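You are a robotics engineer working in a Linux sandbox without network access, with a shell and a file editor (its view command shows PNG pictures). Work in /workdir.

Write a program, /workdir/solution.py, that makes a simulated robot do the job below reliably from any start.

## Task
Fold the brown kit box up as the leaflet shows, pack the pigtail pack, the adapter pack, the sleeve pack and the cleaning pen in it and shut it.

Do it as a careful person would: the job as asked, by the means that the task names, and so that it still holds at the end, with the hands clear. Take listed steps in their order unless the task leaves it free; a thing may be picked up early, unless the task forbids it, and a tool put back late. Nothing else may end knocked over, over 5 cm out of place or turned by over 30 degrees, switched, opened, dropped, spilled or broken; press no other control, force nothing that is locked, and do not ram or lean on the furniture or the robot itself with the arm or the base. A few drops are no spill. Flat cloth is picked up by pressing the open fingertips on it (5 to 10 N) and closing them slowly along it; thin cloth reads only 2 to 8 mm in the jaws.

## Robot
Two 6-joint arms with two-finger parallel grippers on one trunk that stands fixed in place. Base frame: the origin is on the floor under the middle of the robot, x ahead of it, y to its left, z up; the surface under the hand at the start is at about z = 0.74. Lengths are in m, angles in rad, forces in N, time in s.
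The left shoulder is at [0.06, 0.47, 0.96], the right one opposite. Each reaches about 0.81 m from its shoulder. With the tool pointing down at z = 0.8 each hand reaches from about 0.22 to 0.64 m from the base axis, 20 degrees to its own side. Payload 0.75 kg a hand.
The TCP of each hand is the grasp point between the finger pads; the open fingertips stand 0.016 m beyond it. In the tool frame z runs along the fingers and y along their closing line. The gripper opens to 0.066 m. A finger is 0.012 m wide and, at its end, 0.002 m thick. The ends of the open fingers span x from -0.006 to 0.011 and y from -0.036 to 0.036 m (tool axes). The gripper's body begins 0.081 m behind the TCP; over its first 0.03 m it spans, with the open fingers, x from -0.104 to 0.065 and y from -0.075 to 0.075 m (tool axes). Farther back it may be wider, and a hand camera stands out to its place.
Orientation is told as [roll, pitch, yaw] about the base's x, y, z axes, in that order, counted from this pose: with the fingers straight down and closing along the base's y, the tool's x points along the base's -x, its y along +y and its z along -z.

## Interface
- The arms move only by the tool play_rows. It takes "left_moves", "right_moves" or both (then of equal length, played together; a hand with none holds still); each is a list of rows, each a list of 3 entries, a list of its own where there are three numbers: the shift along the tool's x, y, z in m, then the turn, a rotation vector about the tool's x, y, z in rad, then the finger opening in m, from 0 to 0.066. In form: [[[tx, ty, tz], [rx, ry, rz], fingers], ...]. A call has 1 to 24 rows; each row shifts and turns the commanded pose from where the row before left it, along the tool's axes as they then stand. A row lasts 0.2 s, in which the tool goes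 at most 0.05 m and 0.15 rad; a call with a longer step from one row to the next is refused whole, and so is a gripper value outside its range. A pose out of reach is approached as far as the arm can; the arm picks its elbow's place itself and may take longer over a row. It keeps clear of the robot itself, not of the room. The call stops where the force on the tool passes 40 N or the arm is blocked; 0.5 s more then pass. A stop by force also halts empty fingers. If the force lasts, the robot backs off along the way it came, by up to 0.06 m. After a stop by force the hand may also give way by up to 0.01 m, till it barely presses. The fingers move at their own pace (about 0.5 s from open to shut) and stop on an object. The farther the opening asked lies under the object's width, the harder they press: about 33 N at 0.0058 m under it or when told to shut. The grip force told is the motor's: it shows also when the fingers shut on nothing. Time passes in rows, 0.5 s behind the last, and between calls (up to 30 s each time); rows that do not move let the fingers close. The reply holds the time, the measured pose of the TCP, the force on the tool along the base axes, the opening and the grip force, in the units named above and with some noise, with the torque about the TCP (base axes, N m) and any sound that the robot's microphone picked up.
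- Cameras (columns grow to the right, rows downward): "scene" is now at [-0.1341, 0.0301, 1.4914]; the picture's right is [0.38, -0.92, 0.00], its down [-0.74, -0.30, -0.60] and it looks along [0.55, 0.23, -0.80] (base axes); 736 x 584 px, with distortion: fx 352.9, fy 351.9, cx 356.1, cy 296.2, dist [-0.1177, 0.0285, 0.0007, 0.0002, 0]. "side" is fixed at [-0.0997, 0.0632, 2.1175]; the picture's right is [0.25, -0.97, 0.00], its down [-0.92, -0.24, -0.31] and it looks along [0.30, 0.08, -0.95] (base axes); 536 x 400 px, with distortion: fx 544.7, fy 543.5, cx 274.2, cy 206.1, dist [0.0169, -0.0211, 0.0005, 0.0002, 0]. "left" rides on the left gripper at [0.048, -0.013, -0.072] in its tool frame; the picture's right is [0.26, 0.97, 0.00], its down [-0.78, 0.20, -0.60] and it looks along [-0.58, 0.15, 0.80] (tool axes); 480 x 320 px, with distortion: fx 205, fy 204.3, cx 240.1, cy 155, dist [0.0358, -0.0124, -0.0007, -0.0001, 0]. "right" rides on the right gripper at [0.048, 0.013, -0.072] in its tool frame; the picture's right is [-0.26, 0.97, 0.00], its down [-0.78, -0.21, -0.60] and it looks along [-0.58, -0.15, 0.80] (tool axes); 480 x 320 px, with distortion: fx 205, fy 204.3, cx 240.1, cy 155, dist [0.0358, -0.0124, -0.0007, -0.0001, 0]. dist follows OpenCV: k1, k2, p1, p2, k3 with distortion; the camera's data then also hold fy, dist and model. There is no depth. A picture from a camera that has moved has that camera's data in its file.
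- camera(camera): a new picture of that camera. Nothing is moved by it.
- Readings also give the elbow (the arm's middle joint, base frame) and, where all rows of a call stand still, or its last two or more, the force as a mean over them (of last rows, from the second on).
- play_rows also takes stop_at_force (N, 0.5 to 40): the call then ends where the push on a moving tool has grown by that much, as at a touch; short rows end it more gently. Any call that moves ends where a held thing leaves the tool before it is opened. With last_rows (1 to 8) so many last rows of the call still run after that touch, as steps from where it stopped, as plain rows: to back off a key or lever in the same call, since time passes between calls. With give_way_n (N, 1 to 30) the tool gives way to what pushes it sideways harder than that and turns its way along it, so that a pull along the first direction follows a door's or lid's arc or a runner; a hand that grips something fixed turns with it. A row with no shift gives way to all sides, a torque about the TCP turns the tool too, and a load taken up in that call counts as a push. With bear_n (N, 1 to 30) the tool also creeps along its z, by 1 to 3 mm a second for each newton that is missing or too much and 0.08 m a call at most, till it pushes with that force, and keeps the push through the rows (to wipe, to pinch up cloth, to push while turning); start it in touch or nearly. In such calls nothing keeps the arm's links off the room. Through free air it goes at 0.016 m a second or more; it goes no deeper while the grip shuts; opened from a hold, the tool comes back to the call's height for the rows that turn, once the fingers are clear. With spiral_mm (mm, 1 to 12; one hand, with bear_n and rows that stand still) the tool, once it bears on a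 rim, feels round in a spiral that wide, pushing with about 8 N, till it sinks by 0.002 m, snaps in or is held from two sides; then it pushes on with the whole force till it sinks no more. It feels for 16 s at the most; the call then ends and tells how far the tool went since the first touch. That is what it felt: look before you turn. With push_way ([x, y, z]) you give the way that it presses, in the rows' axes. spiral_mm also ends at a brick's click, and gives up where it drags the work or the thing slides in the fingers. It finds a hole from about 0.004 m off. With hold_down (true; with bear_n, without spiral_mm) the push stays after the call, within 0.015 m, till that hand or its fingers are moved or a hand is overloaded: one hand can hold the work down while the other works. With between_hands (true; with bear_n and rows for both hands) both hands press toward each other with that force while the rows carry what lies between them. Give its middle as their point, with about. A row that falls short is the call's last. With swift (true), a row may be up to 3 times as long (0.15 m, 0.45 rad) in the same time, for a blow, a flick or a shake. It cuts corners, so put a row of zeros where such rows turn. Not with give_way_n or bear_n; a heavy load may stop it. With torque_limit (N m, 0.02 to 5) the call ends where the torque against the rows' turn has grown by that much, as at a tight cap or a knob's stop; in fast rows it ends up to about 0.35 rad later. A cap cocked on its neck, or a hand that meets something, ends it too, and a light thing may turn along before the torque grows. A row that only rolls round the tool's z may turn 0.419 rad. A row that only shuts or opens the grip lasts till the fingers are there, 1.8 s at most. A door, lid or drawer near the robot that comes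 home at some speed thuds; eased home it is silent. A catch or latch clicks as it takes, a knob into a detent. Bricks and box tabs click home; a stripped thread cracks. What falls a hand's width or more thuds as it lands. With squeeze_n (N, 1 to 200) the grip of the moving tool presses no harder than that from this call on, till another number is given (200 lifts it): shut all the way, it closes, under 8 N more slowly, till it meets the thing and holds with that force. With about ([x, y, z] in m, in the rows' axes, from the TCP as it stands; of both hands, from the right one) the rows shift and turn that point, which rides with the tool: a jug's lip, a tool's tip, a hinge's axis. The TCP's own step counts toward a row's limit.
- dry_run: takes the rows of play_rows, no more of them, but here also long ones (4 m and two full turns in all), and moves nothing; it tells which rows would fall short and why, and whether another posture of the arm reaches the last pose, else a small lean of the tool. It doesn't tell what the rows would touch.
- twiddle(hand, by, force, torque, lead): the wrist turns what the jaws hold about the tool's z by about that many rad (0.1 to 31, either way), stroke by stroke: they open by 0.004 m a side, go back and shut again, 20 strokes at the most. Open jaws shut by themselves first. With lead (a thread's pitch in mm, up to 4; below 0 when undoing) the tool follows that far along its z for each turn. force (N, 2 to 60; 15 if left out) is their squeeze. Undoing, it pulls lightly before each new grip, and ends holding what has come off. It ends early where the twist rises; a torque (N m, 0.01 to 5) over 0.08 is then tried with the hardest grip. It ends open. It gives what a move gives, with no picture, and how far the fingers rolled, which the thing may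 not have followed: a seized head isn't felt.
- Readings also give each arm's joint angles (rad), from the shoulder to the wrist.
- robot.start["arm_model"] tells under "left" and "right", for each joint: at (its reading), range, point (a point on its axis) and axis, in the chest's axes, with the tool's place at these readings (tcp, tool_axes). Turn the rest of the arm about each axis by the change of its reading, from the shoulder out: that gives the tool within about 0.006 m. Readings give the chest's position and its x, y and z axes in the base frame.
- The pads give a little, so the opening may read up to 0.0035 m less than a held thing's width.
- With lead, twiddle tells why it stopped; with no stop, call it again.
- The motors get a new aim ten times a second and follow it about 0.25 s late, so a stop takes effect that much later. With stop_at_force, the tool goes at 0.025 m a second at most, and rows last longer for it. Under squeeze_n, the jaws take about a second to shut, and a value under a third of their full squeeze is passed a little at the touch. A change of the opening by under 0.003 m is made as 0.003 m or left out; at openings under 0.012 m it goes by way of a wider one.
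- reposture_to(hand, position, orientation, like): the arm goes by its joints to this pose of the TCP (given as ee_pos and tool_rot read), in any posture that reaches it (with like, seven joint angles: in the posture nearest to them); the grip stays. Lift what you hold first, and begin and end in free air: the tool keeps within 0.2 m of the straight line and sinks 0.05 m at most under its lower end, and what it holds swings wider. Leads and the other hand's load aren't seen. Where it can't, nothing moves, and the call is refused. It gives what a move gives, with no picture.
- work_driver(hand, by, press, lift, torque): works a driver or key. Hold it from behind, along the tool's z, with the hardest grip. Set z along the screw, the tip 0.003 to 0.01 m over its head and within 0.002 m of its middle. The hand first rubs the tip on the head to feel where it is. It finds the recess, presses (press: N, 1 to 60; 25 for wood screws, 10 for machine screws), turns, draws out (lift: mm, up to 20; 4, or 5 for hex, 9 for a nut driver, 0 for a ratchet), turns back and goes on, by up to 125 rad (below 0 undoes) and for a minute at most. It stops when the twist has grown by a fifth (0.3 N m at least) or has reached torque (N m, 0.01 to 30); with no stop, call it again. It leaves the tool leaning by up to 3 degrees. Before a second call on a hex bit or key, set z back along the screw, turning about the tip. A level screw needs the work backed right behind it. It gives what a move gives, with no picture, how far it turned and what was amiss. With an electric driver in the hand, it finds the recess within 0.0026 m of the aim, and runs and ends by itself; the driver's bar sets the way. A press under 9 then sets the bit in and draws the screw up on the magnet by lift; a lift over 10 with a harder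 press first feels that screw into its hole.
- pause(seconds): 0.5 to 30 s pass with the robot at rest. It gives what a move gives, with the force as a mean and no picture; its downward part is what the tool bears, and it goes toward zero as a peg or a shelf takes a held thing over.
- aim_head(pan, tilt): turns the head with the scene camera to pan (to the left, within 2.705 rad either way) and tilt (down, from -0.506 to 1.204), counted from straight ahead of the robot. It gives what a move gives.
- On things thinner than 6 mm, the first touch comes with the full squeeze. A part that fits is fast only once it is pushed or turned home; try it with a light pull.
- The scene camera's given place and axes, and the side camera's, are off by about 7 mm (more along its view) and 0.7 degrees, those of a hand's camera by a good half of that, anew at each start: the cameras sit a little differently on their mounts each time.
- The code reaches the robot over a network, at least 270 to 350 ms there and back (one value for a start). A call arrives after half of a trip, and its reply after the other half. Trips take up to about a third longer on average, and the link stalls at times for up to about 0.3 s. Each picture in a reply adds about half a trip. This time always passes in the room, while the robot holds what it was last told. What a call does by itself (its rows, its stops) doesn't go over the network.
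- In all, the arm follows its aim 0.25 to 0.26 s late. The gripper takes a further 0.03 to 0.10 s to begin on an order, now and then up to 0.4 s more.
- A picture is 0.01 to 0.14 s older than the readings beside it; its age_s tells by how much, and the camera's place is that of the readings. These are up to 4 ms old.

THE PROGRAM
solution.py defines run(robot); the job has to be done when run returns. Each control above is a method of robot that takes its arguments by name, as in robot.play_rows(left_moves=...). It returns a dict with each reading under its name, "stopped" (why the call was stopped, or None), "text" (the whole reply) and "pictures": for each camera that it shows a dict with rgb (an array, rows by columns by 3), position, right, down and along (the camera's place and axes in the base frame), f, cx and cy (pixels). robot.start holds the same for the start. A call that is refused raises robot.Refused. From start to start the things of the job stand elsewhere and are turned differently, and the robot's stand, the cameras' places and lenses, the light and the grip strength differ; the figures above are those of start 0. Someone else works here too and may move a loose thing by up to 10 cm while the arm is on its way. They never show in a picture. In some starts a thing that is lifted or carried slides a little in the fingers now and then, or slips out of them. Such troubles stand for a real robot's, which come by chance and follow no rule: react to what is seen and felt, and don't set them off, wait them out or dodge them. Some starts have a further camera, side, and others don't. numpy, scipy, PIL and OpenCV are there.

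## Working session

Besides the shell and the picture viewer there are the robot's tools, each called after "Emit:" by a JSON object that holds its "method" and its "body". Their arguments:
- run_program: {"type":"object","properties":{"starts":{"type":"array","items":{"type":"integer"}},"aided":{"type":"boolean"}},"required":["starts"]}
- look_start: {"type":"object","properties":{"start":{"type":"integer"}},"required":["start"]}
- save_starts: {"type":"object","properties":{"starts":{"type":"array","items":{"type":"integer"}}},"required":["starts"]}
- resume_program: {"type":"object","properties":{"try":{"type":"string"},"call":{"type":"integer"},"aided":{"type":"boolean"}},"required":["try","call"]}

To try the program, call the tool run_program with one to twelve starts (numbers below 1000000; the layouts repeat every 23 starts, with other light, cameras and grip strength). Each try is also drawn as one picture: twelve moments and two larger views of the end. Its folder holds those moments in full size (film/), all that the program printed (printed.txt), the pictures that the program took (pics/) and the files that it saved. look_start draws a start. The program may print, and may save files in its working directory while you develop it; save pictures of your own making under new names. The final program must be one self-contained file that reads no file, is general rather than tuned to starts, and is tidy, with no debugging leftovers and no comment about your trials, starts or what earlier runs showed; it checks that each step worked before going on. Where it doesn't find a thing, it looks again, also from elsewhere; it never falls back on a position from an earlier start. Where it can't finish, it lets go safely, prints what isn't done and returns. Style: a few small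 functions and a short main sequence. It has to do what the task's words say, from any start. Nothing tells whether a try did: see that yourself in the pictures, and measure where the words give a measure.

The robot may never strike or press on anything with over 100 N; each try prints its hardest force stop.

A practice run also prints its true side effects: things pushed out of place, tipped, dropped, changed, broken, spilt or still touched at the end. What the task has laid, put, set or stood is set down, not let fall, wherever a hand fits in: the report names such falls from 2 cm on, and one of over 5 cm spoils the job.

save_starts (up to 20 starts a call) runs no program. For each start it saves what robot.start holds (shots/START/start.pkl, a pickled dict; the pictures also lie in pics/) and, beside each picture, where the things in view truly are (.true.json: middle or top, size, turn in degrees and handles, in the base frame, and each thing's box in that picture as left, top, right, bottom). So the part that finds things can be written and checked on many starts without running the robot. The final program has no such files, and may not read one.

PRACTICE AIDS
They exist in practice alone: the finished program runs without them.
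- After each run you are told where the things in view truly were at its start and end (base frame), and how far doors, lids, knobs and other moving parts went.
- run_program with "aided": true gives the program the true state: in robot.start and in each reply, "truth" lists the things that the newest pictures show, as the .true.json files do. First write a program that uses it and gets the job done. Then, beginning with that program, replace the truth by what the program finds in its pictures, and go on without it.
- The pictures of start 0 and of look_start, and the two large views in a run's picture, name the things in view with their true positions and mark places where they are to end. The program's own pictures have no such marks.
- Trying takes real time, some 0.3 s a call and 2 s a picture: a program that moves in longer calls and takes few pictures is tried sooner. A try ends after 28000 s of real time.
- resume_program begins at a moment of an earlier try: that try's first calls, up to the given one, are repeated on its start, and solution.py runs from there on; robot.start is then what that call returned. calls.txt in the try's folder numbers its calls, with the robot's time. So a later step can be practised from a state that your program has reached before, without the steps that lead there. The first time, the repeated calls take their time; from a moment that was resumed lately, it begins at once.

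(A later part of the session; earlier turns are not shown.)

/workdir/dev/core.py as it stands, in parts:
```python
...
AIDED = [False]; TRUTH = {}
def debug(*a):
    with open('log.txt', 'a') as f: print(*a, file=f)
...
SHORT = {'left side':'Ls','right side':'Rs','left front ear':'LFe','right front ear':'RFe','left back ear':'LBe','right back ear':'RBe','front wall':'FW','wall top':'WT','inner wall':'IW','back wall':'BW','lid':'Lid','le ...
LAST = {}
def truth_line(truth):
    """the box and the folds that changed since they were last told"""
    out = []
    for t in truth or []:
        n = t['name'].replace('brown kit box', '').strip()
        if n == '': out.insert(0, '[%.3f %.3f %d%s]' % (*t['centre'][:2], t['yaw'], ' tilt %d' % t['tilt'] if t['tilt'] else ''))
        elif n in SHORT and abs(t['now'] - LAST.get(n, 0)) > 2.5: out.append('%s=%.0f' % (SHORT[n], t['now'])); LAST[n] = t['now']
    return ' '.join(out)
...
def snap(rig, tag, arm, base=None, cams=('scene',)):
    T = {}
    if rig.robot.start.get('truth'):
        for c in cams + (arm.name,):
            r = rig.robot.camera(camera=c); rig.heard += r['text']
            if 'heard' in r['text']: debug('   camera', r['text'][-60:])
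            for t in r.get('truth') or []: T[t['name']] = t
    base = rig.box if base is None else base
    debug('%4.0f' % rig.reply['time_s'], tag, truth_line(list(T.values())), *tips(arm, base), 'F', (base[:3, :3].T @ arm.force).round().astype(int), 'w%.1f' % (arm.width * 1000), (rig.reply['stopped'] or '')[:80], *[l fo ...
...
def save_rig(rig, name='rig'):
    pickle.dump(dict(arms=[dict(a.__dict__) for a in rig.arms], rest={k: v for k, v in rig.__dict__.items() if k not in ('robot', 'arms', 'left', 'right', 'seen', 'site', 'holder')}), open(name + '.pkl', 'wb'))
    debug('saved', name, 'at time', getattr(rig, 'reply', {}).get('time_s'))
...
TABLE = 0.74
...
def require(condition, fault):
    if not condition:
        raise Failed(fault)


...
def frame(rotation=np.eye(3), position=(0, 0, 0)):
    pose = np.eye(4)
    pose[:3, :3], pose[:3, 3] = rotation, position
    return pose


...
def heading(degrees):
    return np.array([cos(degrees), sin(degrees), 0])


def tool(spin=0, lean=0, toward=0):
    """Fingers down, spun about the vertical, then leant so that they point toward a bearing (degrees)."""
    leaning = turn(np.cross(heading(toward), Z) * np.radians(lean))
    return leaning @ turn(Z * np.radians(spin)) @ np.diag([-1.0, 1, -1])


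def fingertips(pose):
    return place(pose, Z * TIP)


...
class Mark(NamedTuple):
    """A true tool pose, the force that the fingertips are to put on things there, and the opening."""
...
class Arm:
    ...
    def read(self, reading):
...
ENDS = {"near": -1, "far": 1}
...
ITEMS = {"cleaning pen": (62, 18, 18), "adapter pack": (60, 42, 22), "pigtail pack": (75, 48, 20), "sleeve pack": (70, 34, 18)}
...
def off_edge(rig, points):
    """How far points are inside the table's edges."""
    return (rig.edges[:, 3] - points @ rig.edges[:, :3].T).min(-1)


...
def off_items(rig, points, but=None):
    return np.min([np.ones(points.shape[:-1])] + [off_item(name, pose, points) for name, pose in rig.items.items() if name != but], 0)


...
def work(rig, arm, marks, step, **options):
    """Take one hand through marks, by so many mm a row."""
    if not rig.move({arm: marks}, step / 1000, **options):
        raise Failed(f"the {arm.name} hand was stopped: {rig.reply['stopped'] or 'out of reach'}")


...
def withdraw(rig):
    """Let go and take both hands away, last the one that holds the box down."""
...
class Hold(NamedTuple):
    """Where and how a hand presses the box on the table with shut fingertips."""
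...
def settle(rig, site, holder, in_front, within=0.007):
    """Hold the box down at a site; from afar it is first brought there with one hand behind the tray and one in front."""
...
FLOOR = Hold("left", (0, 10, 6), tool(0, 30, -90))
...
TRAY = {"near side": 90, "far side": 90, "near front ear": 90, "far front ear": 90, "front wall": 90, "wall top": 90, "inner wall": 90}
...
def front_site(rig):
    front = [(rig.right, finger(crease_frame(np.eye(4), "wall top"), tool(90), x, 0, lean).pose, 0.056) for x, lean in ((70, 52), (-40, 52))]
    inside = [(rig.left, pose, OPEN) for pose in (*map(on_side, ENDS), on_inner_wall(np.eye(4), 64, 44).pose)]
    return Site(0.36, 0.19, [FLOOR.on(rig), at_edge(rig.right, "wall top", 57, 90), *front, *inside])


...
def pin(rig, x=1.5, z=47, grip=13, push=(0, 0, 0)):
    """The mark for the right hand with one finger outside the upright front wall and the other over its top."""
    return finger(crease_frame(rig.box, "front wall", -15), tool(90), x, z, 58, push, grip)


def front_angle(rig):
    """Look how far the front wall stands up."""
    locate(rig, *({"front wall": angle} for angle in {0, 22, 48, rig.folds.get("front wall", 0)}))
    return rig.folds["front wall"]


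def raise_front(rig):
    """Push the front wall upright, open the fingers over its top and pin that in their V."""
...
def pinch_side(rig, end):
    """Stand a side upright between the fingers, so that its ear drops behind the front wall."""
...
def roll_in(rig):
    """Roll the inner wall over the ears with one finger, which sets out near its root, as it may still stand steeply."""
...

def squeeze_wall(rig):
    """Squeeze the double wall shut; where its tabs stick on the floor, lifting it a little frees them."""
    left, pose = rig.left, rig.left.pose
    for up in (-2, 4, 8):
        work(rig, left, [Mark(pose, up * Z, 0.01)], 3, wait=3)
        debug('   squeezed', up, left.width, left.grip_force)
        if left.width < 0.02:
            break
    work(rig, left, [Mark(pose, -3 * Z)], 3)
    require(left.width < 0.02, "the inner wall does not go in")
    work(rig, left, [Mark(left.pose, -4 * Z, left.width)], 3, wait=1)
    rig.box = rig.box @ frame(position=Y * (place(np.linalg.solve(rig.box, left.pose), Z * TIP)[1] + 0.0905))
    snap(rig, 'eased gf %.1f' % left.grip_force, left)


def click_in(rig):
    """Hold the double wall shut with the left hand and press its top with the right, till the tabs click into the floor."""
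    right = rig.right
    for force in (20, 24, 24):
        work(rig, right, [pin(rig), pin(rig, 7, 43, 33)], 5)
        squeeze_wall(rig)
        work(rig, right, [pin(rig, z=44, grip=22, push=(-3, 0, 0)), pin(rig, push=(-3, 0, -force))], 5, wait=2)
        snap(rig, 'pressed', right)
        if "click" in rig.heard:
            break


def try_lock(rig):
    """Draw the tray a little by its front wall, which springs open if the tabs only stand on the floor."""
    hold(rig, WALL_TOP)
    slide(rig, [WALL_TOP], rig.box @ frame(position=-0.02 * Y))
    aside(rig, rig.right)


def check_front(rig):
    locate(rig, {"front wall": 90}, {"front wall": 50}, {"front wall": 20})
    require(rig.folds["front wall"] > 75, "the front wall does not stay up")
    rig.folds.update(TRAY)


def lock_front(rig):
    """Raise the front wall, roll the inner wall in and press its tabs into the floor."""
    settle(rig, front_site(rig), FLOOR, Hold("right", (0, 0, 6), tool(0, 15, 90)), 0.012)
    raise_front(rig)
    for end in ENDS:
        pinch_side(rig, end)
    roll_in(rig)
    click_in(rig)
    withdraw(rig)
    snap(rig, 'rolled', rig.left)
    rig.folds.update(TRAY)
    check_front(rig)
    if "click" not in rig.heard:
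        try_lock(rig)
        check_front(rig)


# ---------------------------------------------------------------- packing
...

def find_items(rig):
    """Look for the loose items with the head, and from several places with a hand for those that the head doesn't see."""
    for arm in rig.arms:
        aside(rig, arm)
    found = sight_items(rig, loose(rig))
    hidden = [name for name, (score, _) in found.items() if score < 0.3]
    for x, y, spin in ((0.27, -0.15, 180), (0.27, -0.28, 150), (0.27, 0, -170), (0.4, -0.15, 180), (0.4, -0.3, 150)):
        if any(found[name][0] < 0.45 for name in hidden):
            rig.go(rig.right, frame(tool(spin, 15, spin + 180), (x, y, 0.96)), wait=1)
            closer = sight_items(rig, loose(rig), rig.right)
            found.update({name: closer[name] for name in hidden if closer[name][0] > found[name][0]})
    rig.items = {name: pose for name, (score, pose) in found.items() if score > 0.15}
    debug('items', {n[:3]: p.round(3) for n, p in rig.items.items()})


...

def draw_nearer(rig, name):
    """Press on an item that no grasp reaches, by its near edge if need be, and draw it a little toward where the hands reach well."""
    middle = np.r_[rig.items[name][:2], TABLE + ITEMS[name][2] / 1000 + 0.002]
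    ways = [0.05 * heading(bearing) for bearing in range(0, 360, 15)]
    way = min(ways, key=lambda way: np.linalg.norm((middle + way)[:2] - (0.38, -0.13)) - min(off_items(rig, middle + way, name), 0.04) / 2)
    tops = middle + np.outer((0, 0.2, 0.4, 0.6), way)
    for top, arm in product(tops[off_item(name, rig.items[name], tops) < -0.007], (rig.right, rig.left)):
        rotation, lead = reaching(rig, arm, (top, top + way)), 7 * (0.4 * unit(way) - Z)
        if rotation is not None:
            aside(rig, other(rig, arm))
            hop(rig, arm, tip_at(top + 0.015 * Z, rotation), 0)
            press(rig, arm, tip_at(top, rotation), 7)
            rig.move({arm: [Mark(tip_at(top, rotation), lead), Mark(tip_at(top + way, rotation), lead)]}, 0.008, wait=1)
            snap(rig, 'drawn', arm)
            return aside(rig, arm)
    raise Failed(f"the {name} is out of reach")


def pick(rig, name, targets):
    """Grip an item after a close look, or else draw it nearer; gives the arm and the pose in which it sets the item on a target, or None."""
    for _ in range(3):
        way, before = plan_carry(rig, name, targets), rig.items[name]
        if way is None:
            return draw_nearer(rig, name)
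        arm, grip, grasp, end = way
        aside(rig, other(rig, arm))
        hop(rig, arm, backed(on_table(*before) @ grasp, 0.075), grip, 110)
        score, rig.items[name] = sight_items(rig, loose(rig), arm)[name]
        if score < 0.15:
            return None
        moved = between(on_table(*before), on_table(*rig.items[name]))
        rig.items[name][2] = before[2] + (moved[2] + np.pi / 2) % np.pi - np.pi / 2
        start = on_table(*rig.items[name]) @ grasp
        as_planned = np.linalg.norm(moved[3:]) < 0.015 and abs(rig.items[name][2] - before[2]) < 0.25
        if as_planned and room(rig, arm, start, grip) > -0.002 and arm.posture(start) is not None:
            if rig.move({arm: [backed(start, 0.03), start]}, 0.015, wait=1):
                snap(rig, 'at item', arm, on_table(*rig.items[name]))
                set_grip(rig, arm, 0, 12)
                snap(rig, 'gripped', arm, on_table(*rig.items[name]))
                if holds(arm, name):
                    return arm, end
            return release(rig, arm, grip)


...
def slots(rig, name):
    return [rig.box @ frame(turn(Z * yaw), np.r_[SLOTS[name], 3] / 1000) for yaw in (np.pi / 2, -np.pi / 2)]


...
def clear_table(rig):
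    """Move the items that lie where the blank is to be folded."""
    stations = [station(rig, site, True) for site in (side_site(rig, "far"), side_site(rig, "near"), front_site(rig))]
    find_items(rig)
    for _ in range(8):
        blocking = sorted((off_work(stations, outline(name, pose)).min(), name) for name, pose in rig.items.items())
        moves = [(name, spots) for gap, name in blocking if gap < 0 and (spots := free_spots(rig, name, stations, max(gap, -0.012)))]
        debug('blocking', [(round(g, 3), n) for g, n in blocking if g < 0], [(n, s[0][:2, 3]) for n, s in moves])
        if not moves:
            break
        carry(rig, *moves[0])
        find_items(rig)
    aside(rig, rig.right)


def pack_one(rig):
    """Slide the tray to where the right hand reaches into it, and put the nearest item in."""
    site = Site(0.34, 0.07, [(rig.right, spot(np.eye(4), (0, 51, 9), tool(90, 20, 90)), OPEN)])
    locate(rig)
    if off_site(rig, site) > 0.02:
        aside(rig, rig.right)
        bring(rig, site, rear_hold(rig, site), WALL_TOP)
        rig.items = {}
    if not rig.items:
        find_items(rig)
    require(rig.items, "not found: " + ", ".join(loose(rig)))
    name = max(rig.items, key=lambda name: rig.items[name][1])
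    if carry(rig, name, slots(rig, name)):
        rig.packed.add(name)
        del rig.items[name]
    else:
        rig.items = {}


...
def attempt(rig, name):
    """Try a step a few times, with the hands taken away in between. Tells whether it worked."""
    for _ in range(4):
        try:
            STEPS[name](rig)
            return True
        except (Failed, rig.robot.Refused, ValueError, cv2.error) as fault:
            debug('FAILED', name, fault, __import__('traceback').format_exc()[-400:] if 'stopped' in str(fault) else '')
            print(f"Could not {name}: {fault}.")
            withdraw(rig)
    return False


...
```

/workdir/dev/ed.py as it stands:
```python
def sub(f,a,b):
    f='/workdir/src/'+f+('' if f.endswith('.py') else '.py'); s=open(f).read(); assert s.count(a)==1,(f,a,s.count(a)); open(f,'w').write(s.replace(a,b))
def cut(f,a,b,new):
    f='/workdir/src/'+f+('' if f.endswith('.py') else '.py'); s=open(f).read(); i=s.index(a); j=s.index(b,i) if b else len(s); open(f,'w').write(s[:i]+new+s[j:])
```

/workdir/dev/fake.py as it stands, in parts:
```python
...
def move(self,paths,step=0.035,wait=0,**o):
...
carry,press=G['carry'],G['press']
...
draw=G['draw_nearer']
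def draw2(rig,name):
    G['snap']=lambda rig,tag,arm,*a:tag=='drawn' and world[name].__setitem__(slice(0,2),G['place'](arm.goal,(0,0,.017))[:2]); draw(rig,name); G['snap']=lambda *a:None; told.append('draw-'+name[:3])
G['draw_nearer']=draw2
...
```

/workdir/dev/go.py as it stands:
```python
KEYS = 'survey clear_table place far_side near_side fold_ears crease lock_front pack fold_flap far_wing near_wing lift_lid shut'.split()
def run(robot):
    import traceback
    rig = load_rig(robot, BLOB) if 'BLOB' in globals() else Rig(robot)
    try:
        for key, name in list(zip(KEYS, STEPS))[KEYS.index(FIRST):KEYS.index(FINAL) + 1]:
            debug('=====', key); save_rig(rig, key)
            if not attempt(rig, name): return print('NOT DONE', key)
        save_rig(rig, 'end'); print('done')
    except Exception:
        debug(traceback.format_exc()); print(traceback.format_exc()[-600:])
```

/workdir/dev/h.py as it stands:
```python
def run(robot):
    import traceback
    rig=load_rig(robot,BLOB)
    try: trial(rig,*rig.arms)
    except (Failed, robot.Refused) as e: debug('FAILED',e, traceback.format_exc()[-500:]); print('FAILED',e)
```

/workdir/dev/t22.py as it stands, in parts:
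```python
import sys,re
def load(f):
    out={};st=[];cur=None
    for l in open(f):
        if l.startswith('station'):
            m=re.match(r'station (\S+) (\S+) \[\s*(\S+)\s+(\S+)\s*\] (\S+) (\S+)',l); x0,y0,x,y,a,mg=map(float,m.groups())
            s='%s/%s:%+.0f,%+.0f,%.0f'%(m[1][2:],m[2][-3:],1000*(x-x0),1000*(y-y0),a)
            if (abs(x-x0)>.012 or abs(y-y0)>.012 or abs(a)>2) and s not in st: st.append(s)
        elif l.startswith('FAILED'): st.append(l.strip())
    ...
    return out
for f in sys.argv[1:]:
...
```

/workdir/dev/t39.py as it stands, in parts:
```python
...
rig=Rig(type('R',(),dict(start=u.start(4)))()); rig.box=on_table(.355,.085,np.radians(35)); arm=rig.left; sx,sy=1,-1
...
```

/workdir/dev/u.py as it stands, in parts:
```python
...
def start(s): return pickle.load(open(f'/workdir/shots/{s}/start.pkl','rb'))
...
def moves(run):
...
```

```bash
cd /workdir/dev; python3 - <<'E'
from ed import *
sub('65_front','''def squeeze_wall(rig):
    """Squeeze the double wall shut; where its tabs stick on the floor, lifting it a little frees them."""
    left, pose = rig.left, rig.left.pose
    for up in (-2, 4, 8):
        work(rig, left, [Mark(pose, up * Z, 0.01)], 3, wait=3)
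        debug('   squeezed', up, left.width, left.grip_force)
        if left.width < 0.02:
            break
    work(rig, left, [Mark(pose, -3 * Z)], 3)
    require(left.width < 0.02, "the inner wall does not go in")
''','''def grip_lower(rig):
    """Take the double wall anew, near the floor, where a squeeze brings the tabs all the way to their slots."""
    left, pose = rig.left, rig.left.pose
    lower = frame(position=Z * min(0, TABLE + 0.02 - fingertips(pose)[2])) @ pose
    work(rig, left, [Mark(pose, grip=0.024), Mark(lower, -2 * Z)], 3, wait=1)
    snap(rig, 'lower', left)


def squeeze_wall(rig):
    """Squeeze the double wall shut; where its tabs stick on the floor, lifting it a little frees them."""
    left, pose = rig.left, rig.left.pose
    for up in (-2, 4, 8):
        work(rig, left, [Mark(pose, up * Z, 0.01)], 3, wait=3)
        debug('   squeezed', up, left.width, left.grip_force)
        if left.width < 0.021:
            break
    work(rig, left, [Mark(pose, -3 * Z)], 3)
    require(left.width < 0.021, "the inner wall does not go in")
''')
sub('65_front','''    for force in (20, 24, 24):
        work(rig, right, [pin(rig), pin(rig, 7, 43, 33)], 5)
        squeeze_wall(rig)
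''','''    for tries, force in enumerate((20, 24, 24, 27)):
        work(rig, right, [pin(rig), pin(rig, 7, 43, 33)], 5)
        if tries:
            grip_lower(rig)
        squeeze_wall(rig)
''')
cut('65_front','def try_lock(rig):','def check_front','')
cut('65_front','def lock_front(rig):',None,'''def lock_front(rig):
    """Raise the front wall, roll the inner wall in and press its tabs into the floor. Sliding the tray on by it tries the lock."""
    if front_angle(rig) <= 75:
        settle(rig, front_site(rig), FLOOR, Hold("right", (0, 0, 6), tool(0, 15, 90)), 0.012)
        raise_front(rig)
        for end in ENDS:
            pinch_side(rig, end)
        roll_in(rig)
        click_in(rig)
        withdraw(rig)
        snap(rig, 'rolled', rig.left)
    rig.folds.update(TRAY)
    check_front(rig)
    place_tray(rig)
    snap(rig, 'slid', rig.left)
    check_front(rig)
''')
sub('70_pack','''def pack_one(rig):
    """Slide the tray to where the right hand reaches into it, and put the nearest item in."""
    site''','''def place_tray(rig):
    """Slide the tray to where the right hand reaches into it."""
    site''')
sub('70_pack','''        rig.items = {}
    if not rig.items:
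''','''        rig.items = {}


def pack_one(rig):
    """Put the item that lies nearest in the tray."""
    place_tray(rig)
    if not rig.items:
''')
sub('70_pack','''def draw_nearer(rig, name):
    """Press on an item that no grasp reaches, by its near edge if need be, and draw it a little toward where the hands reach well."""
    middle = np.r_[rig.items[name][:2], TABLE + ITEMS[name][2] / 1000 + 0.002]
    ways = [0.05 * heading(bearing) for bearing in range(0, 360, 15)]
    way = min(ways, key=lambda way: np.linalg.norm((middle + way)[:2] - (0.38, -0.13)) - min(off_items(rig, middle + way, name), 0.04) / 2)
    tops''','''def draw_nearer(rig, name, target):
    """Press on an item that no grasp reaches, by its near edge if need be, and draw it a little toward the hand on its target's side."""
    def cost(way):
        end = middle + way
        return np.linalg.norm(end[:2] - goal) - min(off_items(rig, end, name), 0.04) / 2 - 3 * min(off_edge(rig, end), 0.07)

    middle = np.r_[rig.items[name][:2], TABLE + ITEMS[name][2] / 1000 + 0.002]
    goal = (0.5, 0.13) if target[1, 3] > 0.16 else (0.38, -0.13)
    way = min((0.05 * heading(bearing) for bearing in range(0, 360, 15)), key=cost)
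    tops''')
sub('70_pack','return draw_nearer(rig, name)','return draw_nearer(rig, name, targets[0])')
sub('70_pack','''    find_items(rig)
    for _ in range(8):
''','''    find_items(rig)
    tried = []
    for _ in range(8):
''')
sub('70_pack','''        carry(rig, *moves[0])
''','''        name, spots = min(moves, key=lambda move: tried.count(move[0]))
        tried.append(name)
        carry(rig, name, spots)
''')
sub('80_main','for _ in range(4):','for _ in range(6):')
sub('05_debug',"if rig.robot.start.get('truth'):","if rig.robot.start.get('truth') and AIDED[0]:")
sub('05_debug',"elif n in SHORT and abs(t['now'] - LAST.get(n, 0)) > 2.5:","elif n in SHORT and (abs(t['now'] - LAST.get(n, 0)) > 2.5 or AIDED[0] and SHORT[n] in ('FW', 'WT', 'IW')):")
s=open('go.py').read().replace("save_rig(rig, key)\n","save_rig(rig, key); AIDED[0] = key in ('crease', 'lock_front')\n",1); open('go.py','w').write(s)
s=open('h.py').read().replace("    try: trial","    AIDED[0]=True\n    try: trial"); open('h.py','w').write(s)
s=open('fake.py').read().replace("def draw2(rig,name):","def draw2(rig,name,target):").replace("draw(rig,name);","draw(rig,name,target);"); open('fake.py','w').write(s)
E
cd ..; ./mk.py >/dev/null; (timeout 400 python3 dev/fake.py 4 6 16 > /tmp/f1.txt & timeout 400 python3 dev/fake.py 22 0 18 > /tmp/f2.txt; wait); cat /tmp/f1.txt /tmp/f2.txt > /tmp/f.txt; python3 dev/t22.py /tmp/f.txt | tail -14
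```

```text
== /tmp/f.txt
0 about 954 s pigR sleR cleR adaR cleR pigR sleR  |
4 about 1043 s cleR sleR pigL adaR sleR cleR  | 345/195:+25,-220,10 399/195:-20,-150,30 36/.19:+10,-140,30 375/.11:+55,+40,20
6 about 961 s adaR sleR draw-pig pigR cleR sleL adaR  |
16 about 913 s draw-cle cleR pigR adaR sleR  | 399/195:-30,-30,30
18 about 932 s adaR sleR sleR pigR cleR adaR  |
22 about 995 s draw-pig sleR draw-ada pigL adaR sleR adaR pigR cleR  |
```

```bash
cd /workdir/dev; python3 - <<'E'
from ed import *
sub('70_pack','def draw_nearer(rig, name, target):','def draw_nearer(rig, name, targets):')
sub('70_pack',"toward the hand on its target's side","toward the hand on its targets' side")
sub('70_pack','if target[1, 3] > 0.16 else','if all(target[1, 3] > 0.16 for target in targets) else')
sub('70_pack','draw_nearer(rig, name, targets[0])','draw_nearer(rig, name, targets)')
sub('70_pack','key=lambda move: tried.count(move[0]))','key=lambda move: tried.count(move[0]) > 2)')
E
cd ..; ./mk.py >/dev/null; (timeout 400 python3 dev/fake.py 4 6 16 > /tmp/f1.txt & timeout 400 python3 dev/fake.py 22 0 18 > /tmp/f2.txt; wait); cat /tmp/f1.txt /tmp/f2.txt > /tmp/f.txt; python3 dev/t22.py /tmp/f.txt | tail -14; ./mk.py survey lock_front; rm -rf old/src_132; cp -r src old/src_132
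```

```text
== /tmp/f.txt
0 about 954 s pigR sleR cleR adaR cleR pigR sleR  |
4 about 1043 s cleR sleR pigL adaR sleR cleR  | 345/195:+25,-220,10 399/195:-20,-150,30 36/.19:+10,-140,30 375/.11:+55,+40,20
6 about 961 s adaR sleR draw-pig pigR cleR sleL adaR  |
16 about 913 s draw-cle cleR pigR adaR sleR  | 399/195:-30,-30,30
18 about 932 s adaR sleR sleR pigR cleR adaR  |
22 about 972 s draw-pig pigR sleR adaR adaR pigR sleR cleR  |
```

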